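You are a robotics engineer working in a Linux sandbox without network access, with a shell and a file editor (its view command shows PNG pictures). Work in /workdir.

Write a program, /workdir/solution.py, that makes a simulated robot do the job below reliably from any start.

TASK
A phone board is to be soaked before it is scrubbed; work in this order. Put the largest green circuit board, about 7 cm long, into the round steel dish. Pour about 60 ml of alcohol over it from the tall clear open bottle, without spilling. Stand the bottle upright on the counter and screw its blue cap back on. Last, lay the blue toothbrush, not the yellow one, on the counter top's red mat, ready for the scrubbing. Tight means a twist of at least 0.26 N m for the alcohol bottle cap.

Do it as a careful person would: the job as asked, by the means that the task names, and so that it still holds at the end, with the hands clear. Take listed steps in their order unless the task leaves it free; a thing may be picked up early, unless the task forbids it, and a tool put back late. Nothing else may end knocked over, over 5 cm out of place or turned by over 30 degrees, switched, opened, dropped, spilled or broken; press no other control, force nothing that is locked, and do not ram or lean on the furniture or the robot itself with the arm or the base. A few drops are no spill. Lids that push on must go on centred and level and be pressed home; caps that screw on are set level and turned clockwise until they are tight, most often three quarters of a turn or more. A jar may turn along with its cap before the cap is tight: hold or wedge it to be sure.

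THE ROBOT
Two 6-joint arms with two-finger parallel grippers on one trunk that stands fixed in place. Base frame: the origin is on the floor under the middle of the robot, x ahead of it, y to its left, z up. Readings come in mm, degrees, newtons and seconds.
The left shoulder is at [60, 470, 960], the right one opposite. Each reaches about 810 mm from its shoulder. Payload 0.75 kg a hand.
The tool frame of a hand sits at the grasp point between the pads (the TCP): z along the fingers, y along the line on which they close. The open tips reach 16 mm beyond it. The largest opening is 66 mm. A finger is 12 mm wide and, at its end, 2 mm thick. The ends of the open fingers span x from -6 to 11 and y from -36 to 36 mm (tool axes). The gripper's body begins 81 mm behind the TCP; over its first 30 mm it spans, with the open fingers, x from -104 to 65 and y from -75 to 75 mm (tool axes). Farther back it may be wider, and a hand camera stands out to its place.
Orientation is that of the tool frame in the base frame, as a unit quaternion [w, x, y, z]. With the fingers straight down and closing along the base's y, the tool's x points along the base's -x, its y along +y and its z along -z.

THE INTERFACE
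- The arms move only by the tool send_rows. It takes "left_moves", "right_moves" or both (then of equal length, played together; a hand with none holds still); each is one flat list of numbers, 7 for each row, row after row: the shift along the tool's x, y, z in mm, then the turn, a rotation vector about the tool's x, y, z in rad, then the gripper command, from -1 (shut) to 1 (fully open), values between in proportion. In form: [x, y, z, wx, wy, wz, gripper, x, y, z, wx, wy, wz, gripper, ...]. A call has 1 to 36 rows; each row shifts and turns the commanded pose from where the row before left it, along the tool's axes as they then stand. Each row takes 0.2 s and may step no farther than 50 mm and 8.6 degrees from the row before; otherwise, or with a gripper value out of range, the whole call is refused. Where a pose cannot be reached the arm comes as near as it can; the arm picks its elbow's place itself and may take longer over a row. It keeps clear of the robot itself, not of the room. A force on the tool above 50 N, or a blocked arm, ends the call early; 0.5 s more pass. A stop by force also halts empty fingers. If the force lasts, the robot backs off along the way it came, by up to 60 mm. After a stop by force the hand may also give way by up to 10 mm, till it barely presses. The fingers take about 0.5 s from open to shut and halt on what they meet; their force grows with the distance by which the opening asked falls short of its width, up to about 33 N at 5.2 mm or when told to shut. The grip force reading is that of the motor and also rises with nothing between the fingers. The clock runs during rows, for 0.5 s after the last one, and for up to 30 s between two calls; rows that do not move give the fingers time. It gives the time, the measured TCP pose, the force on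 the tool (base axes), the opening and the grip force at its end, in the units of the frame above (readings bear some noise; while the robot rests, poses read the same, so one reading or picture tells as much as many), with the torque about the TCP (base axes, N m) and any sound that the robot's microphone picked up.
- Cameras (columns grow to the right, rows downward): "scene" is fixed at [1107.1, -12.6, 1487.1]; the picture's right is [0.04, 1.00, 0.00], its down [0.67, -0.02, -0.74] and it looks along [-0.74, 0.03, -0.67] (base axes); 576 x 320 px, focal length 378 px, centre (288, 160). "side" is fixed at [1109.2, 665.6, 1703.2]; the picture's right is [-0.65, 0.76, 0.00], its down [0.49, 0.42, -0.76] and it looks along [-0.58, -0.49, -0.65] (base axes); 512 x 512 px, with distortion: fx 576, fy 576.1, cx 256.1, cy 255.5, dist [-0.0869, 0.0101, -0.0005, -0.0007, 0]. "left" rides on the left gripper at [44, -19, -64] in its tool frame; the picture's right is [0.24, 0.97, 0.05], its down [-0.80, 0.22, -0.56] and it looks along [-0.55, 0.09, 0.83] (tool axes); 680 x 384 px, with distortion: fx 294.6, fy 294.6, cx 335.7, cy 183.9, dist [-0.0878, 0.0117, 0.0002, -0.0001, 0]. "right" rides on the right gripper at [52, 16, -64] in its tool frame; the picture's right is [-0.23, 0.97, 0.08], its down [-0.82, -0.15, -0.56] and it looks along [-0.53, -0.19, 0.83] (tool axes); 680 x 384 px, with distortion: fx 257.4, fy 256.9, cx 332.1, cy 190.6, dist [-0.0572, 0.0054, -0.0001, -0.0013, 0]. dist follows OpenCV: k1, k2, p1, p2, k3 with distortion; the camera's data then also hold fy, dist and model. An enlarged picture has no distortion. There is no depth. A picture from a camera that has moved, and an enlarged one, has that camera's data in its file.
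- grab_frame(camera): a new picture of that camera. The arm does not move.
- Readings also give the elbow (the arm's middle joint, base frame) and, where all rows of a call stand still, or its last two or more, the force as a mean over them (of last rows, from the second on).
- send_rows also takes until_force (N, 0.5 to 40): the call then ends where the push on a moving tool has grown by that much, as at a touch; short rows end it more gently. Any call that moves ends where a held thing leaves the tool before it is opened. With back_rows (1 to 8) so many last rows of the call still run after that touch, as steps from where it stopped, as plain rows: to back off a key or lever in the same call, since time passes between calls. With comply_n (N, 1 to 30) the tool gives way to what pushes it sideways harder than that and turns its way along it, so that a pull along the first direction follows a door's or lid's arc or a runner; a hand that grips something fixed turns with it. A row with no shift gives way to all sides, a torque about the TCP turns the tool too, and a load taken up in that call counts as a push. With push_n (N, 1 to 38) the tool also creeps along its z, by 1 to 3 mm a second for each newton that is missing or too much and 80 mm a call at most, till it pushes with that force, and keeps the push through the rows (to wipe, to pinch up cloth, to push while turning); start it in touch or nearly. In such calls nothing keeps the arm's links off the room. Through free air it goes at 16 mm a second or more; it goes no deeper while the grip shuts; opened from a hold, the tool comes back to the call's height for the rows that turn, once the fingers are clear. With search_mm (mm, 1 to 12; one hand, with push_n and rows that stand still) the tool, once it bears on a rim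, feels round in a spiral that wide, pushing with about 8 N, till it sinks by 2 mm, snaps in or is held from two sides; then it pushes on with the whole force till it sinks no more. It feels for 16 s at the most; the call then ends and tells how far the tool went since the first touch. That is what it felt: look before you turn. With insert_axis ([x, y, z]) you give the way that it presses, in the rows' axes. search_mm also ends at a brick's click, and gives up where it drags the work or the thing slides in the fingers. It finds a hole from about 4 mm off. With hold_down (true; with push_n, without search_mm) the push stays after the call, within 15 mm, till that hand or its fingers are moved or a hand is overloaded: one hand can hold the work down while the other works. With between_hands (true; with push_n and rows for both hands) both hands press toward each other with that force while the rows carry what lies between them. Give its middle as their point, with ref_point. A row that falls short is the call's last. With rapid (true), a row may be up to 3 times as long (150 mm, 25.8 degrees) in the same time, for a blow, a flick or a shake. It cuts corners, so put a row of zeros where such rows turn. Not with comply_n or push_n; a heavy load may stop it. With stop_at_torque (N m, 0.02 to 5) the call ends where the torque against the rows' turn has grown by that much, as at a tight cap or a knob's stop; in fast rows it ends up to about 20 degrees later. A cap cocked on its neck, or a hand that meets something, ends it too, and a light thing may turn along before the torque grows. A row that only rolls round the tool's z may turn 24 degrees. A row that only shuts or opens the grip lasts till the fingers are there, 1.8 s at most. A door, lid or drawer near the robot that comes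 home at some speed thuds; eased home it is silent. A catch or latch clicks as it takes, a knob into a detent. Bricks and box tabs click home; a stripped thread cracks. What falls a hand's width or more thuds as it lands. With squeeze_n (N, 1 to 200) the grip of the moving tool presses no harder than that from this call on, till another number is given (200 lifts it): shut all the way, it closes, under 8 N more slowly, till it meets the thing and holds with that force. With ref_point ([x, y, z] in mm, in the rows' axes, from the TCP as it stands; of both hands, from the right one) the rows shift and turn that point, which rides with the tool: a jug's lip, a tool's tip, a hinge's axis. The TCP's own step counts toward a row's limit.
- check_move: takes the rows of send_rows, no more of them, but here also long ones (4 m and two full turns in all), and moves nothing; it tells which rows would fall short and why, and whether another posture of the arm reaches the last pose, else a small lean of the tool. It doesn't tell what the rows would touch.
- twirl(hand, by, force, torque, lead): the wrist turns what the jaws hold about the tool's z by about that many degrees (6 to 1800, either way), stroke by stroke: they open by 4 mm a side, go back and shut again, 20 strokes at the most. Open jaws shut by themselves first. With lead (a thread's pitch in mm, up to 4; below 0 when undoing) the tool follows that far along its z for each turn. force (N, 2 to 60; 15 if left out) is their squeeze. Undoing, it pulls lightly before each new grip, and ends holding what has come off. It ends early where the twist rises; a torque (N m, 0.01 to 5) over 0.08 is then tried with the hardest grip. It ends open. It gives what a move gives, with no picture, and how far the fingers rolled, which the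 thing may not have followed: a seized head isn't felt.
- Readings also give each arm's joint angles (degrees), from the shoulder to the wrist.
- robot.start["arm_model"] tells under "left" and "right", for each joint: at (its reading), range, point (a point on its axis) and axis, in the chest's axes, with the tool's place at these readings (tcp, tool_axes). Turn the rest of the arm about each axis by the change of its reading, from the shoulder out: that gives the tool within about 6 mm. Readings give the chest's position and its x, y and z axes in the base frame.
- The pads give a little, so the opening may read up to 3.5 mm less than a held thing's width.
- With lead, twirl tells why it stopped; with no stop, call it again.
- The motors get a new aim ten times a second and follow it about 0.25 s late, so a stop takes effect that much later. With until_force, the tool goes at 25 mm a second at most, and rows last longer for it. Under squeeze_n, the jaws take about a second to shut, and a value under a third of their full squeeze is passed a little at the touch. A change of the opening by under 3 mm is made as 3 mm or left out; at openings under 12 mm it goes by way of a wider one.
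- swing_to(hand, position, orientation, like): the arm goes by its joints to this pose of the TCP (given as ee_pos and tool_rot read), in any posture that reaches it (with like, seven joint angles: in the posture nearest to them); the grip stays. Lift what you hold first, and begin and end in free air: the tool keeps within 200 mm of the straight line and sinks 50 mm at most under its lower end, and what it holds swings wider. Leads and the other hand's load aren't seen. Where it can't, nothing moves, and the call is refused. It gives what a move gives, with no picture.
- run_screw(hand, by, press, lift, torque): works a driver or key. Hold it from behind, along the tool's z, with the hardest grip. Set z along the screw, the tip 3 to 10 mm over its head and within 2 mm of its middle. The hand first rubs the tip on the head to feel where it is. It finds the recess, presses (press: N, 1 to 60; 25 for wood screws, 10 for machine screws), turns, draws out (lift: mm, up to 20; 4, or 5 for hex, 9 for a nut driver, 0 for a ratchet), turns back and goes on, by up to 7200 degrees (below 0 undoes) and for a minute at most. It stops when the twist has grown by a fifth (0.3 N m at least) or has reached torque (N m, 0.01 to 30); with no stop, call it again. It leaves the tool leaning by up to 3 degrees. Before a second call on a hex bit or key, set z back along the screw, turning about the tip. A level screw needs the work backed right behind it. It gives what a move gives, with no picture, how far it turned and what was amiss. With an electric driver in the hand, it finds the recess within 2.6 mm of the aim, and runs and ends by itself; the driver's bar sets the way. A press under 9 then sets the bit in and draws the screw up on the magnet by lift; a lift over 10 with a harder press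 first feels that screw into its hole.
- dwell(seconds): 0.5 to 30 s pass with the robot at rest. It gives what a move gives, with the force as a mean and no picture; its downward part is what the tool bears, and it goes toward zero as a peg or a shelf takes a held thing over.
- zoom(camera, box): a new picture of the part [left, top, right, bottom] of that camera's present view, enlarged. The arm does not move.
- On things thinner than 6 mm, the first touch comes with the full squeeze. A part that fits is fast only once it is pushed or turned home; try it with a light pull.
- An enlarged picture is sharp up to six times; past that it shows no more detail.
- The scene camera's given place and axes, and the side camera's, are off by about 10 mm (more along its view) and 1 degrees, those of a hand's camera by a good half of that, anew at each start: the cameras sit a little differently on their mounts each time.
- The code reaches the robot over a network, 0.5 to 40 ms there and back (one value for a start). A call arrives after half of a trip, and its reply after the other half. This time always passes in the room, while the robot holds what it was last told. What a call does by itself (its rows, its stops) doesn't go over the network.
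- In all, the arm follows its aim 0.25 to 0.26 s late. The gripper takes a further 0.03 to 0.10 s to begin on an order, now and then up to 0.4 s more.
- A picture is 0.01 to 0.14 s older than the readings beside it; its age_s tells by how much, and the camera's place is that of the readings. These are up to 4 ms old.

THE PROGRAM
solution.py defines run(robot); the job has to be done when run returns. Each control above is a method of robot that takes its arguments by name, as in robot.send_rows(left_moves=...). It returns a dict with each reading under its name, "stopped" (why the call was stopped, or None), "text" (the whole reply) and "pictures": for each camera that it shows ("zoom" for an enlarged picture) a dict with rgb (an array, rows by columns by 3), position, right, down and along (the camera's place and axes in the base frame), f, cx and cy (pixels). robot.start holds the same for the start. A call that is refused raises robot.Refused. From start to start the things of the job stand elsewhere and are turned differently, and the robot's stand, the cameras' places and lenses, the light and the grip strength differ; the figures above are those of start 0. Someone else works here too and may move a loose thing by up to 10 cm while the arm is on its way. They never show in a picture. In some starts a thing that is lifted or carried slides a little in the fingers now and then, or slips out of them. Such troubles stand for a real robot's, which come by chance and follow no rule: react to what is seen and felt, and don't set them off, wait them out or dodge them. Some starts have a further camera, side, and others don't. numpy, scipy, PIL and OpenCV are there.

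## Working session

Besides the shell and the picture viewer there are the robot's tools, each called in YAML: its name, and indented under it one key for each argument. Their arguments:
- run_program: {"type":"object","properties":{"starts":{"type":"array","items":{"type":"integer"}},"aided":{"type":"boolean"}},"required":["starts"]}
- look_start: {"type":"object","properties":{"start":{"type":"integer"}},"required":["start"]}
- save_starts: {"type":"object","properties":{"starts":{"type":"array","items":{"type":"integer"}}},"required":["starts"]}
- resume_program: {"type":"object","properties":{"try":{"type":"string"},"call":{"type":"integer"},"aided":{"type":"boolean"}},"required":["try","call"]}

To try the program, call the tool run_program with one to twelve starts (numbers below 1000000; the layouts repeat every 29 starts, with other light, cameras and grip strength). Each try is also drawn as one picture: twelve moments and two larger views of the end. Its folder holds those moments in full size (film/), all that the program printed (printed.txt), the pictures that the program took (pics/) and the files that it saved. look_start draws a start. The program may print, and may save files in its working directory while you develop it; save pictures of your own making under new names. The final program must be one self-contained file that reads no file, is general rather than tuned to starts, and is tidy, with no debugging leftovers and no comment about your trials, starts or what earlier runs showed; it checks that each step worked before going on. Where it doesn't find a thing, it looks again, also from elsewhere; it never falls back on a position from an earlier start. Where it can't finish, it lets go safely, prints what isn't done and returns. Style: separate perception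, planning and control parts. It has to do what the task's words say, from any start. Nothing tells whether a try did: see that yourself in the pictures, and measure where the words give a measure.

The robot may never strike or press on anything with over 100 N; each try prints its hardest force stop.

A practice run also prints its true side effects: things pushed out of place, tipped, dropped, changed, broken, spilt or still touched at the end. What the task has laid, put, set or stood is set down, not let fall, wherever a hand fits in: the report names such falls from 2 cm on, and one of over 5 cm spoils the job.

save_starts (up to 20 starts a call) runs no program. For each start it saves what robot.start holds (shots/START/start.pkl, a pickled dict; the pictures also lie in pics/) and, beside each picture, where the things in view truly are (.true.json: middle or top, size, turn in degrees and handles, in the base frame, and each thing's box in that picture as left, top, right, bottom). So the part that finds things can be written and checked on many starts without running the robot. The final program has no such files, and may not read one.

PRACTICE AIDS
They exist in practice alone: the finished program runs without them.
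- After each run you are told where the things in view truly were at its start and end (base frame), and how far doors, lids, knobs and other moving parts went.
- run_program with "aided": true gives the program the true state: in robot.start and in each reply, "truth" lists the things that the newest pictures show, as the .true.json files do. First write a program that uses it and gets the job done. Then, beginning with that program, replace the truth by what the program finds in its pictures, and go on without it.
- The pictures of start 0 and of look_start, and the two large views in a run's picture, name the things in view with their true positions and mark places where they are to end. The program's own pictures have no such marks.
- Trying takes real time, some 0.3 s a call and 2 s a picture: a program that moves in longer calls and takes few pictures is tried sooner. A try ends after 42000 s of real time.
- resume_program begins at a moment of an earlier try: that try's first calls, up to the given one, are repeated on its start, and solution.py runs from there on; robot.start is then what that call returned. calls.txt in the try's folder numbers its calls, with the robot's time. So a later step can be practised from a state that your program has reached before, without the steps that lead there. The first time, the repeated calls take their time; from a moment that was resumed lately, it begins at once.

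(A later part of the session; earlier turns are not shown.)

```bash
cd /workdir && cat src/30_detect.py
```

```text
# ======================================================================================
# Perception: finding the things
# ======================================================================================
# A thing's frame has its origin in the middle of its underside, z up and x along its length.

BOARD_HALF_WIDTH = 21.2
DISH_RADIUS, DISH_HEIGHT = 49.0, 42.0
CAP_RADIUS, CAP_HEIGHT = 15.0, 16.0
BOTTLE_RADIUS, BOTTLE_HEIGHT, BOTTLE_WALL, NECK_RADIUS = 29.0, 148.0, 0.8, 11.8
BOTTLE_PROFILE = ([0, 96, 100, 105, 110, 120, 125, 128, 148],
                  [28.8, 28.8, 28.2, 26.3, 23, 16, 12.9, 11.9, 11.8])
LOW_STRIPE, TOP_STRIPE, NECK_RING = (28.3, 32.8), (84.3, 88.8), (131.0, 133.2)
BRUSH_PROFILE = ([-92, -85, -68, -55, -30, 0, 60, 80, 92], [2, 6, 6, 3.2, 3.5, 7, 6.5, 4, 1.5])


def band(u, v, *limits):
    """Mask of the rings between successive pairs of radii."""
    return np.searchsorted(limits, np.hypot(u, v), side="right") % 2 == 1


def slab(u, v, half_length, half_width):
    return (np.abs(u) < half_length) & (np.abs(v) < half_width)


def brush_shape(u, v, margin):
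    return slab(u, v, 92 + margin, np.interp(u, *BRUSH_PROFILE) + margin)


def board_shape(u, v, margin):
    """The board is a rectangle with two corners of one long side cut out."""
    return (slab(u + 1.5, v, 25 + margin, BOARD_HALF_WIDTH + margin)
            | slab(u - 1.5, v - 8, 32.5 + margin, 13.3 + margin))


def pattern(name, u, v):
    """How a thing looks from above: layers of (height, cue, where it shows, where it doesn't)."""
    if name == "cap":
        return [(CAP_HEIGHT, "blue", band(u, v, 0, 14), band(u, v, 17, 26))]
    if name == "dish":
        return [(DISH_HEIGHT, "edge", band(u, v, 47.5, 50), band(u, v, 42, 45, 53, 56))]
    if name == "bottle":
        return [(np.mean(TOP_STRIPE), "blue", band(u, v, 27.5, 30.5), band(u, v, 19, 23, 35, 39)),
                (np.mean(NECK_RING), "blue", band(u, v, 12, 15), band(u, v, 0, 8, 19, 22))]
    if name == "board":
        return [(2, "circuit", board_shape(u, v, 0),
                 board_shape(u, v, 12) & ~board_shape(u, v, 2))]
    if name == "brush":
        return [(6, "blue", brush_shape(u, v, -0.5) & (u > -62),
                 brush_shape(u, v, 9) & ~brush_shape(u, v, 1.5))]
    return [(2, "red", slab(u, v, 108, 52), slab(u, v, 120, 64) & ~slab(u, v, 110, 54))]


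def arcs(eye, radius, z, inward, side=0):
    """Edge points of a level circle, each with a step along it and a step to its inner side.

    A side of 1 keeps the part that faces the eye, and -1 the part that faces away.
    """
    points, outward = circle(radius, z), circle(1, 0)
    keep = side * ((eye - points) * outward).sum(1) >= 0
    return np.stack([points, np.cross(UP, outward), inward[0] * outward + inward[1] * UP], 1)[keep]


def sides(xs, half_widths, z):
    """Edge points, as from arcs, of the two long sides of a flat thing."""
    return np.array([[[x, side * half, z], [1, 0, 0], [0, -side, 0]]
                     for x, half in zip(xs, half_widths) for side in (1, -1)])


def disc_outline(eye, radius, bottom, top):
    near, far = (bottom, top) if eye[2] > top else (top, bottom)
    return np.vstack([arcs(eye, radius, near, (-1, 0), 1), arcs(eye, radius, far, (-1, 0), -1)])


def outline(name, eye):
    """The edges of a thing as seen from an eye in its frame, and the cue that rises inward."""
    if name == "cap":
        return "blueness", disc_outline(eye, CAP_RADIUS, 0, CAP_HEIGHT - 0.5)
    if name == "dish":
        return "dark", arcs(eye, DISH_RADIUS, DISH_HEIGHT, (0, 0))
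    if name == "bottle":
        return "blueness", np.vstack([
            arcs(eye, BOTTLE_RADIUS, LOW_STRIPE[0], (0, 1), 1),
            arcs(eye, BOTTLE_RADIUS, LOW_STRIPE[1], (0, -1), 1),
            arcs(eye, BOTTLE_RADIUS, TOP_STRIPE[0], (0, 1), 1),
            arcs(eye, BOTTLE_RADIUS, TOP_STRIPE[1], (0, -1), int(eye[2] < TOP_STRIPE[1])),
            disc_outline(eye, CAP_RADIUS, *NECK_RING)])
    if name == "board":
        return "dark", sides(np.arange(-21, 22, 2), np.full(22, BOARD_HALF_WIDTH), 1)
    xs = np.arange(-56, 84, 4)
    return "blueness", sides(xs, np.interp(xs, *BRUSH_PROFILE), 5)


def grid(low, high, step):
    """Level grid of (x, y) over a rectangle."""
    return np.stack(np.meshgrid(*(np.arange(a, b, step) for a, b in zip(low, high)),
                                indexing="ij"), -1)


def overhead(views, cue, cells, z):
    """Each view's cue on a level plane, as if seen from above."""
    points = np.insert(cells.astype(float), 2, z, axis=-1)
    return np.array([view.sample(cue, view.project(points)) for view in views])


def search(name, views, z, low, high, yaws, step=2.0):
    """Where a thing that stands at height z best matches its pattern: (frame, score)."""
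    reach = {"brush": 104, "mat": 136}.get(name, 60)
    cells = grid(np.subtract(low, reach), np.add(high, reach), step)
    offsets = grid([-reach] * 2, [reach + 1] * 2, step)
    maps = []
    for height, cue, *_ in pattern(name, *offsets.T):
        stack = overhead(views, cue, cells, z + height)
        count = np.isfinite(stack).sum(0)
        maps.append(np.dstack([np.nansum(stack, 0) / np.maximum(count, 1), count > 0]))

    def mean_under(mask, seen, unseen):
        total, share = cv2.filter2D(seen.astype(np.float32), -1, mask / mask.sum()).T
        return ((total + 0.3 * unseen * (1 - share)) / (0.3 + 0.7 * share)).T

    best = (None, -np.inf)
    inner = np.s_[int(reach / step):-int(reach / step)]
    for yaw in yaws:
        u, v = np.moveaxis(offsets @ rot("z", yaw)[:2, :2], -1, 0)
        score = np.sum([mean_under(on, seen, 0) - mean_under(off, seen, 1)
                        for seen, (*_, on, off) in zip(maps, pattern(name, u, v))], 0)[inner, inner]
        top = np.unravel_index(score.argmax(), score.shape)
        if score[top] > best[1]:
            best = pose(rot("z", yaw), [*cells[inner, inner][top], z]), score[top]
    return best


def trace_edges(name, view, frame, reach):
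    """Look for a thing's edges within reach (mm) of where its frame puts them.

    Returns the edge points that were found, their pixels, the edges' normals in the picture
    and the number of points that were in sight.
    """
    cue, edges = outline(name, apply(inverse(frame), view.eye))
    pixels, along, inward = (view.project(apply(frame, edges[:, 0] + 0.1 * step))
                             for step in (0, edges[:, 1], edges[:, 2]))
    normals = unit((along - pixels) @ [[0, 1], [-1, 0]])
    sense = np.sign(((inward - pixels) * normals).sum(1, keepdims=True))
    blur = max(1.0, view.focal[0] / 600)
    span = max(reach * view.focal[0] / norm(view.eye - frame[:3, 3]), 2 * blur)
    steps = np.linspace(-span, span, 41)
    ahead, behind = (view.sample(cue, pixels[:, None] + (steps + s)[:, None] * normals[:, None])
                     for s in (blur, -blur))
    rise = np.where(sense == 0, np.abs(ahead - behind), sense * (ahead - behind))
    in_sight = np.isfinite(rise).all(1)
    peak = (np.nan_to_num(rise) * (1 - 0.4 * (steps / span) ** 2)).argmax(1)
    found = in_sight & (rise[np.arange(len(peak)), peak] > 0.07) & (peak % 40 > 0)
    return (edges[found, 0], (pixels + steps[peak, None] * normals)[found], normals[found],
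            in_sight.sum())


def fit_outline(name, views, frame, doubt, reaches=(4, 2.5, 1.5), axes=np.eye(3)):
    """Move a thing's frame until its edges lie on those in the views.

    doubt tells how far the frame may be off along and about the given axes.
    Returns the new frame and the share of the edge points in sight that bear it out.
    """
    middle = apply(frame, [0, 0, 75 if name == "bottle" else 0])
    change, start = np.zeros(6), frame

    def moved(change):
        shift, turn = (change * doubt).reshape(2, 3) @ axes.T
        return pose(from_rotvec(turn), middle + shift) @ shifted(start, -middle)

    def misses(change, traces):
        frame = moved(change)
        return np.concatenate([
            ((view.project(apply(frame, points)) - pixels) * normals).sum(1)
            / (0.4 + view.focal[0] * (0.001 + 0.3 / norm(view.eye - middle)))
            for view, (points, pixels, normals, _) in zip(views, traces)] + [change])

    for reach in reaches:
        traces = [trace_edges(name, view, moved(change), reach) for view in views]
        fit = least_squares(misses, change, args=(traces,), loss="cauchy", max_nfev=12)
        change = fit.x
    in_sight = max(sum(trace[3] for trace in traces), 24)
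    return moved(change), np.sum(np.abs(fit.fun[:-6]) < 2) / in_sight


LEAST_SCORE = {"board": 0.45, "dish": 0.2, "bottle": 0.35, "cap": 0.5, "brush": 0.45, "mat": 0.5}
WORKSPACE = ((230, -560), (720, 540))


def locate(name, views, counter, near=None, reach=130, height_doubt=0.7):
    """The frame of a thing on the counter, near a place or anywhere; None if it isn't seen."""
    low, high = WORKSPACE if near is None else (near[:2] - reach, near[:2] + reach)
    yaws = {"board": range(0, 360, 6), "brush": range(0, 360, 3), "mat": range(0, 180, 3)}
    frame, score = search(name, views, counter, low, high, yaws.get(name, [0]))
    support = 1.0
    if name != "mat":
        turn = 4 if name in ("board", "brush") else 0
        frame, support = fit_outline(name, views, frame, np.array([2, 2, height_doubt, 0, 0, turn]))
    note("locate", name, len(views), score, support, frame[:3, 3], heading(frame[:3, 0]))
    return frame if score > LEAST_SCORE[name] and support > 0.45 else None


def confirm(name, views, frame):
    """The refined frame of a thing that is still about where it was; otherwise None."""
    score, turn, reaches, found = np.inf, 0, (7, 3.5, 1.5), frame
    if name in ("board", "brush"):
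        yaws = heading(frame[:3, 0]) + np.arange(-8, 9, 2)
        found, score = search(name, views, frame[2, 3], frame[:2, 3] - 14, frame[:2, 3] + 15,
                              [*yaws, *(yaws + 180)] if name == "board" else yaws)
        turn, reaches = 4, (4, 2.5, 1.5)
    found, support = fit_outline(name, views, found, [3, 3, 0.7, 0, 0, turn], reaches)
    note("confirm", name, score, support, (found - frame)[:3, 3], apart(found, frame)[1])
    same = score > LEAST_SCORE[name] and support > 0.5 and apart(found, frame)[0] < 11
    return found if same else None


def in_fingers(name, views, frame, tool):
    """The frame of a held thing, which may have slid between the pads; None if unsure."""
    found, support = fit_outline(name, views, frame, [4, 1, 4, 0.7, 5, 0.7], (6, 3, 1.5),
                                 tool[:3, :3])
    note("fingers", name, support, (inverse(tool) @ (found - frame) @ [0, 0, 70 * (name == "bottle"), 1])[:3], to_rotvec(found[:3, :3] @ frame[:3, :3].T) @ tool[:3, :3])
    return found if support > 0.5 else None


def rough_counter_height(points):
    """The counter lies just under the level at which most feature points gather."""
    levels = np.arange(650, 900, 0.5)
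    crowd = np.exp(-0.5 * ((points[:, 2:] - levels) / 2.5) ** 2).sum(0)
    return levels[crowd.argmax()] - 4


class Ground:
    """Map of the counter: where it is bare, and where other things stand on it."""

    STEP = 4.0
    LOW, HIGH = np.array([200, -680]), np.array([820, 680])

    def __init__(self, views, counter, things):
        cells = grid(self.LOW, self.HIGH, self.STEP)
        stack = overhead(views, "cover", cells, counter)
        bare = np.nansum(stack, 0) < 0.4 * np.isfinite(stack).sum(0)
        bare |= ~ndimage.binary_opening(~bare, iterations=2, border_value=1)
        labels = ndimage.label(ndimage.binary_opening(bare, iterations=5))[0]
        bare = labels == np.bincount(labels.ravel(), labels.ravel() > 0).argmax()
        others = ~bare & (np.cumsum(bare, 0) > 0)
        for name, frame in things.items():
            u, v = np.moveaxis((cells - frame[:2, 3]) @ frame[:2, :2], -1, 0)
            others &= ~{"mat": slab(u, v, 114, 80), "brush": slab(u, v, 98, 12),
                        "dish": band(u, v, 0, 92), "bottle": band(u, v, 0, 70),
                        "board": band(u, v, 0, 50), "cap": band(u, v, 0, 35)}[name]
        others = ndimage.binary_opening(others, iterations=3)
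        top = cv2.fillConvexPoly(np.zeros(bare.shape, np.uint8),
                                 cv2.convexHull(cv2.findNonZero(bare.astype(np.uint8))), 1) > 0
        u, v = np.moveaxis((cells - things["mat"][:2, 3]) @ things["mat"][:2, :2], -1, 0)
        depth = ndimage.distance_transform_edt
        self.bare_radius = self.STEP * depth(top & ~others & ~slab(u, v, 112, 56))
        self.clutter_distance = self.STEP * (depth(~others) - depth(others))

    def read(self, layer, points):
        cells = (np.atleast_2d(points)[:, :2] - self.LOW) / self.STEP
        return ndimage.map_coordinates(layer, cells.T, order=1, mode="nearest")


@dataclass
class Scene:
    """What is known of the counter and the things of the job."""

    counter: float
    ground: Ground = None
    things: dict = field(default_factory=dict)
```

```bash
cd /workdir && cat src/50_plan.py
```

```text
# ======================================================================================
# Planning
# ======================================================================================

WIDEST_GAP = 66.0
FINGERTIP = np.array([3.0, 0.0, 16.0])
PLATFORM_FRONT, PLATFORM_TOP = 208.0, 880.0
CLUTTER_HEIGHT = 112.0
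SAFE_TILT = 66.0

# Openings (to take, to let go) and the height from which each thing is put down.
GAPS = {"board": (38, 38), "cap": (48, 42), "brush": (28, 22), "bottle": (66, 66)}
HOVER = {"board": 66, "cap": 26, "brush": 36}
# Upright cylinders (x, radius, height) that enclose each thing.
HULLS = {"board": [(-14, 29, 4), (14, 29, 4)], "dish": [(0, 50, 43)], "cap": [(0, 15.5, 16)],
         "bottle": [(0, 29.5, 106), (0, 25, 114), (0, 20, 122), (0, 15.5, 151)],
         "brush": [(x, 9, 14) for x in range(-84, 85, 14)], "mat": []}
# Points on the skin of the things that are carried.
SKINS = {"board": wire(box((-31, 31), (-21, 21), (0, 4)), 22),
         "brush": wire(box((-92, 92), (-5, 5), (2, 12)), 22),
         "cap": np.vstack([circle(CAP_RADIUS, z, 10) for z in (0, CAP_HEIGHT)]),
         "bottle": np.vstack([circle(np.interp(z, *BOTTLE_PROFILE), z, 12)
                              for z in (0, 25, 50, 75, 96, 103, 110, 117, 124, 148)])}
# Hand poses (x, y, z, azimuth, dip, roll) of the left arm, mirrored for the right, which
# cover the counter and turn every joint enough for the calibration.
SURVEY = [(410, 400, 1160, 30, 50, -160), (590, 370, 1040, 0, 40, 140),
          (380, 80, 1160, 20, 40, 180), (360, 280, 1040, 20, 40, 160),
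          (340, 280, 1160, -40, 50, 60), (470, 400, 1040, -20, 40, 0),
          (300, 60, 1160, 0, 70, 60), (520, 290, 1040, -50, 80, -100),
          (310, -20, 1080, -10, 40, 0), (420, 390, 1160, -80, 50, 180),
          (440, 380, 1160, -50, 40, 180), (360, 380, 1160, -20, 50, -140)]
REST = (340, 400, 1090, -55, 90, 0)


def mirrored(hand, x, y, z, azimuth, dip, roll):
    side = 1 if hand == "left" else -1
    return pose(pointing(side * azimuth, dip, side * roll), [x, side * y, z])


def rest_posture(arm):
    return arm.model.postures(mirrored(arm.hand, *REST))[0]


def fine_steps(model, a, b, mm, degrees):
    """Postures after a up to b, so close that the tool steps at most mm and degrees."""
    count = int(np.abs(b - a).max() / (2 * degrees)) + 1
    while True:
        steps = np.linspace(a, b, count + 1)
        tools = [model.tool(q) for q in steps]
        worst = np.max([np.divide(apart(*pair), (mm, degrees)) for pair in zip(tools, tools[1:])])
        if worst <= 1:
            return list(steps[1:])
        count = int(count * worst) + 1


def trace(model, q, tools):
    """Postures that lead from q in straight lines through the tool poses, or None."""
    path = []
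    for before, after in zip([model.tool(q), *tools], tools):
        for tool in between(before, after, 15, 5):
            nearest = model.solve(tool, q)
            if nearest is None or np.abs(nearest - q).max() > 16:
                return None
            path.append(q := nearest)
    return path


def top_grasp(x, z, yaw, lean=0.0, roll=0.0):
    """Tool pose in a thing's frame, from above, with the fingertips at x and height z."""
    turn = rot("x", roll) @ pointing(yaw, 90 - lean)
    return pose(turn, [x, 0, z + 6 * abs(np.sin(np.radians(lean)))]) @ pose(None, -FINGERTIP)


def side_grasp(azimuth, dip, height):
    """Tool pose in the bottle's frame."""
    return pose(pointing(azimuth, dip), height * UP) @ pose(None, [0, 0, 4])


def backed_off(tool):
    """The pose from which a side grasp is approached."""
    return shifted(tool, 12 * UP - 70 * unit(tool[:3, 2] * [1, 1, 0]))


def pouring(dish, azimuth, tilt):
    """The bottle's frame when tipped toward an azimuth, with its lip low over the dish."""
    back = np.interp(tilt, [0, 30, SAFE_TILT], [82, 42, 14])
    frame = pose(rot("y", tilt), [-back, 0, 0]) @ pose(None, [-NECK_RADIUS, 0, -BOTTLE_HEIGHT])
    heights = np.arange(BOTTLE_HEIGHT)
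    x, _, z = apply(frame, np.c_[np.interp(heights, *BOTTLE_PROFILE), 0 * heights, heights]).T
    floor = np.interp(-x - DISH_RADIUS, [4, 9, 11], [DISH_HEIGHT + 7, DISH_HEIGHT, 14])
    return pose(rot("z", azimuth), dish[:3, 3] + np.max(floor - z) * UP) @ frame


def volume_kept(tilt):
    """The millilitres that stay in the bottle when it is held at a tilt for long."""
    z = np.arange(1.5, BOTTLE_HEIGHT)
    radii = np.interp(z, *BOTTLE_PROFILE) - BOTTLE_WALL
    edge = np.clip((radii[-1] - (BOTTLE_HEIGHT - z) / np.tan(np.radians(tilt))) / radii, -1, 1)
    return np.sum(radii ** 2 * (np.arccos(edge) - edge * np.sqrt(1 - edge ** 2))) / 1000


def tilt_keeping(volume):
    return brentq(lambda tilt: volume_kept(tilt) - np.clip(volume, 5, 250), 60, 110)


def height_in_dish(grasp, gap):
    """How low the board goes in the dish before fingers opened to a gap meet the rim."""
    points = apply(grasp, np.vstack([wire(part, 1.5) for part in finger_parts(gap)]))
    outside = norm(points[:, :2]) > DISH_RADIUS - 1
    return max(DISH_HEIGHT - points[outside, 2].min(), 2)


@lru_cache
def hand_points(model, gap):
    body = body_parts(gap, model.mount[:3, 3])
    return np.unique(np.vstack([wire(part, 18) for part in finger_parts(gap)]
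                               + [wire(part, 28) for part in body]), axis=0)


def arm_points(model, q, gap):
    """Points on the hand and along the forearm, and the radius that goes with each."""
    elbow, wrist, tool = model.links(q)
    hand = apply(tool, hand_points(model, round(gap)))
    return np.vstack([hand, np.linspace(wrist, elbow, 9)]), np.r_[np.zeros(len(hand)), [42] * 9]


@dataclass
class Choice:
    """A planned way to take or put a thing: the posture to start from and the pose to reach."""

    cost: float
    q: np.ndarray
    tool: np.ndarray


class Planner:
    """Chooses grasps and collision-free paths. It only reads the arms' state."""

    def __init__(self, scene):
        self.scene = scene

    def checker(self, arm, gap=None, held=None, skip=(), others=()):
        """A function that tells a posture's distance from known things and from clutter.

        held is the carried thing's (name, frame in the tool); others are postures that the
        other arm is going to take.
        """
        scene = self.scene
        gap = arm.gap if gap is None else gap
        skip = {*skip, *(held or ())[:1]}
        hulls = np.array([[*apply(frame, [x, 0, height]), radius]
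                          for name, frame in scene.things.items() if name not in skip
                          for x, radius, height in HULLS[name]] + [[0, 0, 0, 0]])
        other_points, other_radii = map(np.concatenate, zip(*(
            arm_points(arm.other.model, q, WIDEST_GAP) for q in others or [arm.other.q])))
        trees = [(cKDTree(other_points[other_radii == r]), r) for r in np.unique(other_radii)]

        def room(q):
            points, radii = arm_points(arm.model, q, gap)
            if held:
                points = np.vstack([points, apply(arm.model.tool(q) @ held[1], SKINS[held[0]])])
                radii = np.r_[radii, np.zeros(len(points) - len(radii))]
            x, y, z = points.T
            aside = np.hypot(x[:, None] - hulls[:, 0], y[:, None] - hulls[:, 1]) - hulls[:, 3]
            known = [np.maximum(aside, z[:, None] - hulls[:, 2]).min(1), z - scene.counter + 12,
                     np.maximum(x - PLATFORM_FRONT, z - PLATFORM_TOP)]
            known += [tree.query(points, distance_upper_bound=140)[0] - r for tree, r in trees]
            clutter = np.maximum(scene.ground.read(scene.ground.clutter_distance, points),
                                 z - scene.counter - CLUTTER_HEIGHT)
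            return np.array([np.min(known - radii), np.min(clutter - radii)])

        return room

    @staticmethod
    def risk(arm, room, path):
        """The cost of passing close to things or to joint limits; infinite for a collision."""
        if path is None:
            return np.inf
        known, clutter = np.min([room(q) for q in path[::-2]], axis=0)
        slack = min(min(arm.model.slack(q), abs(q[4]) - 5) for q in path)
        if known < 2:
            return np.inf
        return 4 * max(12 - known, 0) + 2 * max(4 - clutter, 0) + 2 * max(9 - slack, 0)

    def approach(self, arm, room, options, back, wrists=(1,)):
        """The best of several (cost, tool pose), reached in a straight line from back(pose).

        wrists holds the signs that the wrist's pitch may have.
        """
        best = Choice(np.inf, None, None)
        for cost, tool in sorted(options, key=lambda option: option[0]):
            if cost >= best.cost:
                break
            for q in arm.model.postures(back(tool)):
                if arm.model.slack(q) > 2 and np.sign(q[4]) in wrists:
                    path = trace(arm.model, q, [tool])
                    total = cost + self.risk(arm, room, path and [q, *path])
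                    best = min(best, Choice(total, q, tool), key=lambda choice: choice.cost)
        return best

    def route(self, arm, goal):
        """Postures from the arm's present one to a goal, over whatever stands between."""
        room = self.checker(arm, held=arm.held)
        ends = [arm.goal, goal]
        need = np.min([[28, 12], room(ends[0]) - 3, room(ends[1]) - 3], axis=0)
        best = (-np.inf, None)
        for via, lift in itertools.product(([], [rest_posture(arm)]), (0, 50, 110, 180, 260)):
            path = [self.raised(arm, ends[0], lift), *via, self.raised(arm, goal, lift), goal]
            spare = min(np.min(room(q) - need) for a, b in zip([ends[0], *path], path)
                        for q in fine_steps(arm.model, a, b, 25, 12))
            if spare >= 0:
                return path
            best = max(best, (spare, path), key=lambda pair: pair[0])
        if best[0] < -6:
            raise Trouble(f"the {arm.hand} arm has no free way")
        return best[1]

    def raised(self, arm, q, height):
        """A posture like q with the tool at least so high over the counter."""
        tool = arm.model.tool(q)
        lift = max(self.scene.counter + height - tool[2, 3], 0) * UP
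        inward = unit((arm.model.shoulder - tool[:3, 3]) * [1, 1, 0])
        found = (arm.model.solve(shifted(tool, lift + pull * inward), q) for pull in (0, 20, 50, 90))
        return next((p for p in found if p is not None), q) if lift.any() else q

    def vantage(self, arm, target, dip, distance, avoid=(), others=()):
        """A posture from which the arm's camera sees a target, but not along given azimuths."""
        room = self.checker(arm, held=arm.held, others=others)
        blockers, radii = arm_points(arm.other.model, arm.other.q, arm.other.gap)
        if "bottle" in self.scene.things:
            bottle = apply(self.scene.things["bottle"], np.outer(range(0, 150, 25), UP))
            if norm(bottle - target).min() > 30:
                blockers, radii = np.vstack([blockers, bottle]), np.r_[radii, [29] * len(bottle)]
        options = []
        for azimuth, drop in itertools.product(range(-180, 180, 15), (0, -6, 12)):
            sight = pointing(azimuth, dip - drop)[:, 2]
            nearer = (target - blockers) @ sight > 40
            free = (norm(np.cross(blockers - target, sight)) - radii)[nearer].min(initial=99)
            cost = 8 * abs(drop) + 8 * max(55 - free, 0)
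            cost += sum(8 * max(60 - abs(wrap(azimuth - other)), 0) for other in avoid)
            for roll in range(0, 360, 30):
                camera = pose(pointing(azimuth, dip - drop, roll) @ rot("x", -18),
                              target - distance * sight)
                for q in arm.model.postures(camera @ inverse(arm.model.mount))[:1]:
                    if arm.model.slack(q) > 5 and q[4] > 15:
                        options.append((cost + np.abs(q - arm.q) @ [1, 1, 1, 0.5, 0.5, 0.3], q))
        for _, q in sorted(options, key=lambda option: option[0]):
            if np.all(room(q) > [32, 15]):
                return q
        raise Trouble(f"the {arm.hand} camera finds no place to look from")

    def place(self, arm, name, grasp):
        """Where to put down the board or the brush, which is held with a given grasp."""
        room = self.checker(arm, GAPS[name][1], (name, inverse(grasp)),
                            ["dish"] if name == "board" else [])
        if name == "board":
            middle = self.scene.things["dish"][:3, 3] + height_in_dish(grasp, GAPS[name][1]) * UP
            options = [(0, pose(rot("z", yaw), middle) @ grasp) for yaw in range(0, 360, 10)]
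            options = [(0.02 * apart(tool, arm.tool)[1], tool) for _, tool in options]
        else:
            options = [(abs(roll) + abs(skew) + abs(shift), self.scene.things["mat"]
                        @ pose(rot("z", yaw + skew) @ rot("x", roll), [0, shift, 7])
                        @ shifted(grasp, -5 * UP))
                       for yaw in (0, 180) for skew in (-8, 0, 8) for shift in (-12, 0, 12)
                       for roll in range(-42, 43, 7)]
        return self.approach(arm, room, options, lambda tool: shifted(tool, HOVER[name] * UP))

    def pick(self, arm, name, others=()):
        """How to take the board, the cap or the brush from the counter.

        The board's own edge is too thin to pinch, so it is taken by its raised shield frame.
        The cap is taken with its axis on that of the wrist.
        """
        if name == "board":
            grasps = [(2 * abs(lean), top_grasp(0.15 * lean * way - 5, 1, 90 - 90 * way, lean))
                      for way in (1, -1) for lean in range(-25, 26, 5)]
        elif name == "brush":
            grasps = [(0.2 * x + 0.5 * abs(lean) + 1.5 * abs(roll),
                       top_grasp(x, 0.22 * abs(roll), yaw, lean, roll))
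                      for x in (10, 40) for yaw in (0, 180) for lean in range(-30, 31, 15)
                      for roll in (-16, -8, 0, 8, 16)]
        else:
            grasps = [(0, pose(pointing(yaw, 90), (FINGERTIP[2] + 3) * UP))
                      for yaw in range(0, 360, 15)]
        room = self.checker(arm, GAPS[name][0], skip=[name], others=others)
        best = Choice(np.inf, None, None)
        for cost, grasp in sorted(grasps, key=lambda option: option[0]):
            tool = self.scene.things[name] @ grasp
            cost += 0.03 * apart(tool, arm.tool)[1]
            if cost < best.cost:
                choice = self.approach(arm, room, [(cost, tool)], lambda t: shifted(t, 55 * UP))
                if choice.cost < best.cost and name != "cap":
                    choice.cost += self.place(arm, name, grasp).cost
                best = min(best, choice, key=lambda choice: choice.cost)
        return best

    def bottle_grasps(self, arm, bottle, cost, dip, height):
        """Side grasps of the bottle standing at a frame, as (cost, tool pose)."""
        outward = heading(bottle[:3, 3] - arm.model.shoulder)
        return [(cost + 0.2 * abs(abs(swing) - 30),
                 pose(None, bottle[:3, 3]) @ side_grasp(outward + swing, dip, height))
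                for swing in range(-72, 73, 6)]

    def side_approach(self, arm, options, wrists=(1, -1), others=()):
        room = self.checker(arm, WIDEST_GAP, skip=["bottle"], others=others)
        return self.approach(arm, room, options, backed_off, wrists)

    def steady(self, arm):
        """How to hold the standing bottle so that the other hand can take and turn the cap."""
        cap = self.pick(arm.other, "cap", [rest_posture(arm)])
        if cap.q is None:
            return cap
        grasps = self.bottle_grasps(arm, self.scene.things["bottle"], cap.cost, 10, 72)
        return self.side_approach(arm, grasps,
                                  others=[cap.q, arm.other.model.solve(cap.tool, cap.q)])

    def take_bottle(self, arm):
        """How to take the bottle so that it can be poured into the dish."""
        bottle = self.scene.things["bottle"]
        choices = [self.side_approach(arm, self.bottle_grasps(arm, bottle, *style), [wrist])
                   for style in ((0, 22, 64), (6, 10, 75), (12, 25, 78), (24, 10, 88))
                   for wrist in (1, -1)]
        for choice in sorted(choices, key=lambda choice: choice.cost):
            if choice.cost < np.inf and self.pour(
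                    arm, arm.model.solve(choice.tool, choice.q), inverse(bottle) @ choice.tool):
                return choice
        return Choice(np.inf, None, None)

    def carry(self, arm, q, grasp, bottle):
        """Postures that carry the upright bottle to a frame, as low as is free; or None."""
        room = self.checker(arm, held=("bottle", inverse(grasp)))
        ends = [arm.model.tool(q) @ inverse(grasp), bottle]
        for height in (14, 32, 60, 125):
            over = [shifted(end, (self.scene.counter + height - end[2, 3]) * UP) for end in ends]
            path = trace(arm.model, q, [frame @ grasp for frame in (*over, bottle)])
            if path:
                need = np.min([[14, 8], room(path[0]) - 2, room(path[-1]) - 2], axis=0)
                if all(np.all(room(step) >= need) for step in path):
                    return path
        return None

    def pour(self, arm, q, grasp):
        """The best way to pour from posture q, as a function from tilt to bottle frame."""
        dish = self.scene.things["dish"]
        room = self.checker(arm, held=("bottle", inverse(grasp)), skip=["dish", "board"])
        ways = []
        for azimuth, spin in itertools.product(range(-180, 180, 15), (-60, -40, 40, 60)):
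            def frames(tilt, azimuth=azimuth, spin=spin):
                return pouring(dish, azimuth, tilt) @ pose(rot("z", spin - heading(grasp[:3, 2])))

            swing = abs(wrap(azimuth + spin - heading(arm.model.tool(q)[:3, 2])))
            first = arm.model.solve(frames(0) @ grasp, q) if swing < 100 else None
            if first is not None:
                tools = [frames(tilt) @ grasp for tilt in range(0, 105, 8)]
                risk = self.risk(arm, room, trace(arm.model, first, tools))
                ways.append((risk + 0.1 * swing + 0.3 * (60 - abs(spin)), frames, tools))
        for cost, frames, tools in sorted(ways, key=lambda way: way[0]):
            path = self.carry(arm, q, grasp, frames(0)) if cost < np.inf else None
            if path and trace(arm.model, path[-1], tools):
                return frames
        return None

    def stand(self, arm, grasp, capper):
        """A path that stands the bottle on bare counter where both hands can work on it."""
        ground, things = self.scene.ground, self.scene.things
        now = arm.tool @ inverse(grasp)
        spots = grid((280, -240), (560, 200), 14).reshape(-1, 2)

        def gap_to(*points):
            return np.min([norm(spots - point[:2]) for point in points], axis=0)

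        brush, mat = (gap_to(*apply(things[name], box((-70, 0, 70), [0], [0])))
                      for name in ("brush", "mat"))
        cap, dish = gap_to(things["cap"][:3, 3]), gap_to(things["dish"][:3, 3])
        bare = ground.read(ground.bare_radius, spots)
        excess = np.maximum([gap_to(now[:3, 3]), gap_to(capper.model.shoulder) - 500, 115 - cap,
                             115 - dish, 110 - brush, 170 - mat, 55 - bare], 0)
        costs = [0.03, 0.4, 0.6, 0.5, 0.5, 0.3, 1.0] @ excess
        free = np.flatnonzero((bare > 38) & (cap > 75) & (dish > 88) & (brush > 60))
        best = (np.inf, None)
        for index in free[np.argsort(costs[free])]:
            if costs[index] + 8 >= best[0]:
                break
            bottle = pose(None, [*spots[index], self.scene.counter])
            if capper.model.solve(bottle @ top_grasp(0, BOTTLE_HEIGHT + 22, 0), capper.q) is None:
                continue
            later = Planner(replace(self.scene, things={**things, "bottle": bottle}))
            cost = costs[index] + later.steady(capper.other).cost
            for swing in (0, 25, -25, 50, -50) if cost < best[0] else ():
                frame = bottle @ pose(rot("z", heading(now[:3, 0]) + swing))
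                total = self.side_approach(arm, [(cost + 0.1 * abs(swing), frame @ grasp)],
                                           [np.sign(arm.q[4])]).cost
                if total < best[0] and (path := self.carry(arm, arm.goal, grasp, frame)):
                    best = (total, path)
        note("stand", best[0])
        return best[1]
```

```bash
cd /workdir && cat src/60_control.py src/70_job.py
```

```text
# ======================================================================================
# Control
# ======================================================================================

class Arm:
    """Moves one arm along joint paths, making up for the sag and the play in its joints.

    A joint comes to rest short of its aim by a lead that depends on its load and on the way
    it last moved. The lead's three terms are learnt from the moves in free air; what they
    leave over at the present posture is kept as a trim.
    """

    LEAD = np.array([[0, 0.15, 0], [-0.19, 0.3, 0.13], [-0.1, 0.13, 0.08],
                     [-0.35, 0.14, 0.15], [-0.3, 0.18, 0.2], [0, 0.2, 0]])
    LEAD_DOUBT = np.array([[0.03, 0.1, 0.03]] * 3 + [[0.3, 0.1, 0.2]] * 3)

    def __init__(self, robot, hand):
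        self.robot, self.hand = robot, hand
        self.nominal = ArmModel(robot.start, hand)
        self.model = self.nominal
        self.grip, self.held, self.least_gap = 1.0, None, 0.0
        self.other = None
        self.lead = self.LEAD.copy()
        self.doubt = np.array([np.diag(row ** 2) for row in self.LEAD_DOUBT])
        self.read(robot.start)
        self.forget_aim()

    def read(self, reply):
        """Take in a reply; the rounded joint angles are sharpened by the position reading."""
        q = np.array(reply[self.hand + "_joint angles"])[ArmModel.MOVING]
        place = self.nominal.tool(q)[:3, 3]
        lever = np.transpose([(self.nominal.tool(q + step)[:3, 3] - place) / 0.1
                              for step in 0.1 * np.eye(6)])
        miss = reply[self.hand + "_ee_pos"] - place
        self.q = q + lever.T @ np.linalg.solve(lever @ lever.T + 10 * np.eye(3), miss)
        self.gap = reply[self.hand + "_finger_gap"]
        self.reply = reply

    @property
    def tool(self):
        return self.model.tool(self.q)

    def forget_aim(self):
        """After a stop the robot holds each arm where it is, so its aim can only be guessed."""
        self.goal, self.way, self.trim = self.q.copy(), np.zeros(6), np.zeros(6)
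        self.aim, self.aim_known = self._aim_for(self.q), False

    def _terms(self, q, way):
        load = 1.7 if self.held and self.held[0] == "bottle" else 0.0
        torques = self.nominal.torques(q, load)
        return np.c_[torques, way, way * np.abs(torques)]

    def _aim_for(self, q):
        return q + (self.lead * self._terms(q, self.way)).sum(1) + self.trim

    def _learn(self, moved):
        for joint in np.flatnonzero(moved):
            terms = self._terms(self.q, self.way)[joint]
            surprise = (self.aim - self.q)[joint] - self.lead[joint] @ terms
            if abs(surprise) < 0.7:
                spread = self.doubt[joint] @ terms
                gain = spread / (terms @ spread + 0.02)
                self.lead[joint] += gain * surprise
                self.doubt[joint] -= np.outer(gain, spread)

    def swing(self, q):
        """Go to a posture by the joints; this also makes the robot's command known exactly."""
        self.goal, self.way, self.trim = q, np.zeros(6), np.zeros(6)
        self.aim, self.aim_known = self._aim_for(q), True
        tool = self.nominal.tool(self.aim)
        self.read(self.robot.swing_to(
            hand=self.hand, position=tool[:3, 3].tolist(), like=np.insert(q, 2, 0).tolist(),
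            orientation=Rotation.from_matrix(tool[:3, :3]).as_quat()[[3, 0, 1, 2]].tolist()))

    def send(self, aims, **options):
        """Command these joint aims, one a row."""
        for first in range(0, len(aims), 36):
            rows = []
            for aim in aims[first:first + 36]:
                step = inverse(self.nominal.tool(self.aim)) @ self.nominal.tool(aim)
                rows += [*step[:3, 3], *np.radians(to_rotvec(step[:3, :3])), self.grip]
                self.aim = np.array(aim)
            moves = {self.hand + "_moves": [float(value) for value in rows]}
            self.read(self.robot.send_rows(**moves, **options))
            note("sent", self.hand, self.aim, self.q, self.goal, self.way)
            if self.reply["stopped"]:
                self.forget_aim()
                self.other.forget_aim()
                raise Trouble(f"the {self.hand} arm stopped: {self.reply['stopped']}")
            if self.held and self.gap < self.least_gap:
                raise Trouble(f"the {self.held[0]} slipped from the {self.hand} hand")

    def play(self, goals):
        """Pass one goal posture a row."""
        aims = []
        for goal in goals:
            change = goal - self.goal
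            self.way = np.clip(self.way + np.clip(change / 0.08, -1, 1), -1, 1)
            self.trim = self.trim * np.exp(-np.abs(change[:5]).max() / 20)
            self.goal = goal
            aims += fine_steps(self.nominal, (aims or [self.aim])[-1], self._aim_for(goal), 49, 8.4)
        self.send(aims + aims[-1:])

    def follow(self, path, mm=36, degrees=7, free=True):
        """Go through the postures of a path, at about mm and degrees a row at the most."""
        steps = [self.goal]
        for q in path:
            steps += fine_steps(self.nominal, steps[-1], q, mm, degrees)
        tools = [self.nominal.tool(q) for q in steps]
        rows = np.maximum([np.divide(apart(*pair), (mm, degrees)).max()
                           for pair in zip(tools, tools[1:])],
                          np.abs(np.diff(steps, axis=0)).max(1) / 12)
        clock = np.r_[0, np.cumsum(rows + 1e-6)]
        pace = np.r_[0.5, np.ones(int(clock[-1])), 0.5]
        ticks = np.cumsum(pace) * clock[-1] / pace.sum()
        goals = np.transpose([np.interp(ticks, clock, joint) for joint in np.transpose(steps)])
        self.play([*goals, goals[-1]])
        if free and self.aim_known:
            self._learn((np.abs(self.way) == 1) & (np.abs(goals[-1] - goals[-2]) > 0.1))

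    def _trace(self, tools):
        path = trace(self.model, self.goal, tools)
        if path is None:
            raise Trouble(f"the {self.hand} arm doesn't reach")
        return path

    def line(self, *tools, mm=14, degrees=4, free=True):
        """Move the tool in straight lines through these poses."""
        self.follow(self._trace(tools), mm, degrees, free)

    def touch_down(self, tool, beyond=8):
        """Lower the tool to a pose and on, until it or its load rests on something.

        Returns how high above that pose it came to rest.
        """
        height = np.inf
        for depth in range(0, beyond + 1, 2):
            self.line(shifted(tool, -depth * UP), mm=5, free=False)
            before, height = height, self.tool[2, 3] - tool[2, 3]
            note("touch", depth, (self.tool - tool)[:3, 3], self.reply[self.hand + "_ft_force"][2])
            if height + depth > 2.2 and before - height < 0.6:
                break
        self.relax()
        return height

    def creep(self, tool, mm=1.5):
        """Come to a nearby pose in free air, to within mm sideways.

        Each joint comes from one side, in ever shorter stages, and its aim is trimmed by
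        what it missed in the stage before. After a miss it steps back and comes again.
        """
        goal = self._trace([tool])[-1]
        way, span = np.sign(goal - self.q), np.abs(goal - self.goal)
        backs, log = [np.maximum(0.6 * span, 0.5), np.maximum(0.2 * span, 0.2), 0], []
        for _ in range(6):
            for back in backs:
                stage = goal - way * back
                self.play([stage + left * (self.goal - stage) for left in (0.6, 0.3, 0.1, 0)])
                self.trim += 0.6 * np.clip(stage - self.q, -1, 1) * (self.way == way)
            log.append(round(norm((self.tool - tool)[:3, 3] * [1, 1, 0.5]), 1))
            if norm((self.tool - tool)[:3, 3] * [1, 1, 0.5]) < mm:
                break
            backs = [np.array([0.4, 0.8, 0.6, 0.6, 0.6, 0.6]), 0]
        note("creep", log, (self.tool - tool)[:3, 3], apart(self.tool, tool)[1])

    def relax(self):
        """Stay where the arm stands, pressing on nothing."""
        self.goal, self.way = self.q.copy(), np.zeros(6)
        self.play([self.goal])

    def open_to(self, gap):
        self.grip, self.held = 2 * gap / WIDEST_GAP - 1, None
        self.send([self.aim] * 3)

    def take_hold(self, name, frame, gaps, squeeze):
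        """Shut the fingers on a thing, which they move to their middle; check their gap."""
        self.grip = -1.0
        self.send([self.aim] * 5, squeeze_n=squeeze)
        note("hold", name, self.gap, (inverse(self.tool) @ frame)[:3, 3])
        if not gaps[0] < self.gap < gaps[1]:
            raise Trouble(f"the {self.hand} hand missed the {name}")
        inside = inverse(self.tool) @ frame
        if name != "brush":
            inside[1, 3] = 0
        self.held, self.least_gap = (name, inside), 0.5 * self.gap - 2

    @property
    def load(self):
        """The frame of the held thing."""
        return self.tool @ self.held[1]

    def blockers(self, q, gap):
        """The parts of this hand, as point sets that may hide things from a camera."""
        return [apply(self.model.tool(q), wire(part, 6))
                for part in finger_parts(gap) + body_parts(gap, self.model.mount[:3, 3])]

    def _view(self, picture, at_load):
        postures = self.nominal.postures(picture_pose(picture) @ inverse(self.nominal.mount))
        q = min(postures, key=lambda p: np.abs(p - self.q).sum(), default=self.q)
        view = View(picture, self.model.camera(q), self.hand, q, self.gap)
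        view.blockers = (self.blockers(q, self.gap)[:4]
                         + self.other.blockers(self.other.q, self.other.gap))
        if self.held and not at_load:
            view.blockers.append(apply(self.load, SKINS[self.held[0]]))
        note("view", view)
        return view

    def look(self, at_load=False):
        """A picture; what the hand holds is masked out unless that is what it looks at."""
        return self._view(self.robot.grab_frame(camera=self.hand)["pictures"][self.hand], at_load)

    def zoom(self, points):
        """An enlarged picture that holds these points."""
        whole = View(self.robot.start["pictures"][self.hand], self.model.camera(self.q))
        pixels = whole.project(points)
        low = np.clip(pixels.min(0), 0, whole.size - 20)
        high = np.clip(pixels.max(0), low + 20, whole.size)
        reply = self.robot.zoom(camera=self.hand, box=[int(value) for value in (*low, *high)])
        return self._view(reply["pictures"]["zoom"], False)


# ======================================================================================
# The job
# ======================================================================================

DOSE, LEAST_DOSE = 60.0, 54.0
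CAP_TWIST = 0.38
# The gaps that show a good grip on each thing, and the squeeze in N.
HOLDS = {"board": ((30, 34.5), 16), "bottle": ((47, 60), 25), "cap": ((24, 32), 18),
         "brush": ((6, 18), 18)}


class Job:
    """The steps of the job. Each can be begun anew after a Trouble."""

    def __init__(self, robot):
        self.robot = robot
        self.arms = self.left, self.right = [Arm(robot, hand) for hand in HANDS]
        self.left.other, self.right.other = self.right, self.left
        self.scene = self.plan = None
        self.origins, self.mislaid = {}, set()
        self.full = None
        self.poured = 0.0

    # ---- looking ---------------------------------------------------------------------

    def survey(self):
        """Look at the counter from all round, calibrate the arms and find the things."""
        views = []
        for arm in self.arms:
            arm.swing(rest_posture(arm))
        for arm in self.arms:
            for place in SURVEY:
                arm.follow([arm.nominal.solve(mirrored(arm.hand, *place), arm.q)], 44, 7.8)
                views.append(arm.look())
            arm.follow([rest_posture(arm)], 44, 7.8)
        models, points, miss = calibrate(self.robot.start, views)[:3]
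        if miss > 0.8:
            raise Trouble("the arms' pictures don't agree")
        for arm in self.arms:
            arm.model = models[arm.hand]
            for view in (view for view in views if view.hand == arm.hand):
                view.frame, view.blockers = arm.model.camera(view.q), arm.blockers(view.q, view.gap)[:4]
        rough = rough_counter_height(points)
        found = {name: locate(name, views, rough, height_doubt=5) for name in LEAST_SCORE}
        things = {name: frame for name, frame in found.items() if frame is not None}
        if "mat" not in things or len(things) < 4:
            raise Trouble(f"not found: {', '.join(found.keys() - things.keys())}")
        counter = np.median([frame[2, 3] for name, frame in things.items() if name != "mat"])
        for frame in things.values():
            frame[2, 3] = counter
        self.scene = Scene(counter, Ground(views, counter, things), things)
        self.plan = Planner(self.scene)
        for name in found.keys() - things.keys():
            self.seek(name)

    def seek(self, name):
        """Look for a thing from several sides: near where it was, then all over the counter."""
        things, counter = self.scene.things, self.scene.counter
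        free = [arm for arm in self.arms if not arm.held]
        if name in things:
            near = things[name][:3, 3]
            arm = min(free, key=lambda arm: norm(arm.tool[:3, 3] - near))
            views = []
            for _ in range(3):
                avoid = [heading(near - view.eye) for view in views]
                self.go(arm, self.plan.vantage(arm, near, 62, 340, avoid))
                views.append(arm.look())
                found = locate(name, views, counter, near, 150) if len(views) > 1 else None
                if found is not None:
                    things[name] = found
                    return
        views = []
        for arm in free:
            self.go_to_rest(*free)
            for place in SURVEY[::2]:
                self.go(arm, arm.model.postures(mirrored(arm.hand, *place))[0])
                views.append(arm.look())
        found = locate(name, views, counter)
        if found is None:
            raise Trouble(f"the {name} is nowhere to be seen")
        things[name] = found

    def recheck(self, name, views):
        """Update a thing's place. Returns its small move as a frame, or None after a large one."""
        before = self.scene.things[name]
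        found = confirm(name, views, before)
        if found is None:
            self.seek(name)
            found = self.scene.things[name]
        self.scene.things[name] = found
        return found @ inverse(before) if np.all(np.less(apart(found, before), 11)) else None

    # ---- moving ----------------------------------------------------------------------

    def go(self, arm, q):
        if np.abs(q - arm.goal).max() > 0.05:
            arm.follow(self.plan.route(arm, q), *((24, 6) if arm.held else (38, 7.5)))

    def go_to_rest(self, *arms):
        for arm in arms:
            self.go(arm, rest_posture(arm))

    def come_to(self, arm, name, choose):
        """Go to where a chosen approach to a thing begins; returns the pose in which it ends."""
        for _ in range(4):
            choice = choose()
            if choice.q is None:
                raise Trouble(f"the {arm.hand} hand can't get at the {name}")
            self.go(arm, choice.q)
            move = self.recheck(name, [arm.look()])
            if move is not None:
                return move @ choice.tool
        raise Trouble(f"the {name} doesn't stay in its place")

    def take_hold(self, arm, name):
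        arm.take_hold(name, self.scene.things[name], *HOLDS[name])
        self.origins[name] = self.scene.things.pop(name)

    def pick_up(self, arm, name):
        if name in self.mislaid:
            self.seek(name)
            self.mislaid.remove(name)
        arm.open_to(WIDEST_GAP)
        tool = self.come_to(arm, name, lambda: self.plan.pick(arm, name))
        arm.open_to(GAPS[name][0])
        arm.line(shifted(tool, 22 * UP))
        move = self.recheck(name, [arm.look()])
        if move is None:
            raise Trouble(f"the {name} was moved")
        if name == "cap":
            arm.creep(move @ tool, 0.9)
        else:
            arm.creep(shifted(move @ tool, 4 * UP), 1.1)
            arm.touch_down(move @ tool)
        self.take_hold(arm, name)
        arm.line(shifted(arm.tool, 25 * UP), mm=8)

    def grip_bottle(self, arm, choose):
        arm.open_to(WIDEST_GAP)
        tool = self.come_to(arm, "bottle", choose)
        arm.line(shifted(tool, -48 * unit(tool[:3, 2] * [1, 1, 0])))
        move = self.recheck("bottle", [arm.look()])
        if move is None:
            raise Trouble("the bottle was moved")
        arm.creep(move @ tool, 2.5)
        self.take_hold(arm, "bottle")

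    def let_go_of_bottle(self, arm):
        self.scene.things["bottle"] = pose(None, [*arm.load[:2, 3], self.scene.counter])
        arm.open_to(WIDEST_GAP)
        arm.line(backed_off(arm.tool), mm=10)

    def let_go(self, arm, rise):
        arm.open_to(GAPS[arm.held[0]][1])
        arm.line(shifted(arm.tool, rise * UP), mm=10)

    def check_load(self, arm):
        """See how the held thing sits in the fingers."""
        found = in_fingers(arm.held[0], [arm.look(at_load=True)], arm.load, arm.tool)
        if found is not None:
            arm.held = arm.held[0], inverse(arm.tool) @ found

    def holder(self, name):
        return next((arm for arm in self.arms if arm.held and arm.held[0] == name), None)

    def recover(self):
        """Take stock after a Trouble and bring both hands into free air."""
        for arm in (self.right, self.left):
            arm.read(self.robot.dwell(seconds=1))
            if arm.held and arm.gap < arm.least_gap:
                self.scene.things[arm.held[0]] = pose(None, [*arm.load[:2, 3], self.scene.counter])
                self.mislaid.add(arm.held[0])
                arm.held = None
            sideways = arm.tool[2, 2] > -0.6 and arm.tool[2, 3] < self.scene.counter + BOTTLE_HEIGHT
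            if arm is self.holder("bottle") and "bottle" not in self.scene.things:
                arm.line(shifted(arm.tool, 15 * UP), mm=6)
            elif sideways:
                arm.open_to(WIDEST_GAP)
                arm.line(backed_off(arm.tool), mm=10)
            else:
                if not arm.held and arm.grip == -1:
                    arm.open_to(min(arm.gap + 8, WIDEST_GAP))
                arm.follow([self.plan.raised(arm, arm.q, arm.tool[2, 3] - self.scene.counter + 50)], 10)
            if not arm.aim_known:
                arm.swing(arm.q)

    # ---- the steps -------------------------------------------------------------------

    def put_board_in_dish(self):
        arm = self.holder("board")
        if arm is None:
            arm = min(self.arms, key=lambda arm: self.plan.pick(arm, "board").cost)
            self.go_to_rest(arm.other)
            self.pick_up(arm, "board")
        tool = self.come_to(arm, "dish", lambda: self.plan.place(arm, "board", inverse(arm.held[1])))
        arm.creep(shifted(tool, 14 * UP), 2.5)
        if arm.touch_down(tool) > 10:
            raise Trouble("the board doesn't go into the dish")
        self.let_go(arm, 60)
        note("in dish", arm.look())
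        self.go_to_rest(arm)

    def measure(self, arm):
        """The millilitres in the bottle that this arm holds upright, seen by the other."""
        view = arm.other.zoom(apply(arm.load, 1.15 * SKINS["bottle"]))
        in_fingers("bottle", [view], arm.load, arm.tool)
        note("level", view, arm.load)
        return 150

    def pour(self):
        arm = self.holder("bottle")
        if arm is None:
            arm = self.right if self.plan.take_bottle(self.right).cost < 20 else min(
                self.arms, key=lambda arm: self.plan.take_bottle(arm).cost)
            self.go_to_rest(arm.other)
            note("standing", self, arm)
            self.grip_bottle(arm, lambda: self.plan.take_bottle(arm))
        self.check_load(arm)
        frames = self.plan.pour(arm, arm.goal, inverse(arm.held[1]))
        if frames is None:
            raise Trouble("the bottle can't be brought over the dish")
        arm.follow(self.plan.carry(arm, arm.goal, inverse(arm.held[1]), frames(0)), 12, 4)
        self.check_load(arm)
        grasp = inverse(arm.held[1])
        swept = trace(arm.model, arm.goal, [frames(tilt) @ grasp for tilt in range(0, 97, 8)])
        self.go(arm.other, self.plan.vantage(arm.other, apply(arm.load, 70 * UP), 50, 250,
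                                             others=swept[::2]))
        self.recheck("dish", [arm.other.look()])
        self.full = self.measure(arm)
        note("pour", self, arm, frames)

    def stand_bottle(self):
        arm = self.holder("bottle")
        if arm:
            self.go_to_rest(arm.other)
            self.check_load(arm)
            path = self.plan.stand(arm, inverse(arm.held[1]), self.right)
            tool = arm.model.tool(path[-1])
            arm.follow([q for q in path if arm.model.tool(q)[2, 3] > tool[2, 3] + 6], 12, 4)
            arm.creep(shifted(tool, 5 * UP), 3)
            arm.touch_down(tool)
            self.let_go_of_bottle(arm)
            self.recheck("bottle", [arm.look()])

    def screw_cap_on(self):
        holder, capper = self.left, self.right
        self.go_to_rest(capper)
        self.grip_bottle(holder, lambda: self.plan.steady(holder))
        self.scene.things["bottle"] = bottle = pose(None, holder.load[:3, 3])
        self.pick_up(capper, "cap")
        self.check_load(capper)
        turn = pointing(heading(bottle[:3, 3] - capper.model.shoulder), 90)

        def on_lip(bottle):
            return pose(turn, apply(bottle, BOTTLE_HEIGHT * UP) - turn @ capper.held[1][:3, 3])

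        self.go(capper, capper.model.postures(shifted(on_lip(bottle), HOVER["cap"] * UP))[0])
        for height in (14, 4):
            bottle, support = fit_outline("bottle", [capper.look()], bottle, [3, 3, 1, 1, 1, 0], (6, 3, 1.5))
            note("neck", support, apply(bottle, 148 * UP), bottle[:3, 2] * 57)
            capper.creep(shifted(on_lip(bottle), height * UP), 0.2 * height)
        capper.touch_down(on_lip(bottle), beyond=16)
        capper.read(self.robot.twirl(hand=capper.hand, by=900, force=30, torque=CAP_TWIST, lead=3))
        note("twirl", capper.reply, (capper.tool - on_lip(bottle))[:3, 3])
        capper.forget_aim()
        self.let_go(capper, 30)
        note("capped", capper.look())
        capper.swing(capper.goal)
        self.go_to_rest(capper)
        self.let_go_of_bottle(holder)
        self.go_to_rest(holder)

    def lay_brush_on_mat(self):
        arm = self.right
        if not arm.held:
            self.pick_up(arm, "brush")
        choice = self.plan.place(arm, "brush", inverse(arm.held[1]))
        self.go(arm, choice.q)
        arm.creep(shifted(choice.tool, 6 * UP), 3)
        arm.touch_down(choice.tool)
        self.scene.things["brush"] = pose(rot("z", heading(arm.load[:3, 0])),
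                                          [*arm.load[:2, 3], self.scene.counter + 2])
        self.let_go(arm, 40)
        self.recheck("brush", [arm.look()])
        self.go_to_rest(arm)


def run(robot):
    job = Job(robot)
    for step in (job.survey, job.put_board_in_dish, job.pour, job.stand_bottle, job.screw_cap_on,
                 job.lay_brush_on_mat):
        note("step", step.__name__, job)
        for attempt in range(4):
            try:
                step()
                break
            except Trouble as trouble:
                note("TROUBLE", str(trouble))
                print(step.__name__, str(trouble)[:90])
                job.recover()
        else:
            return
```

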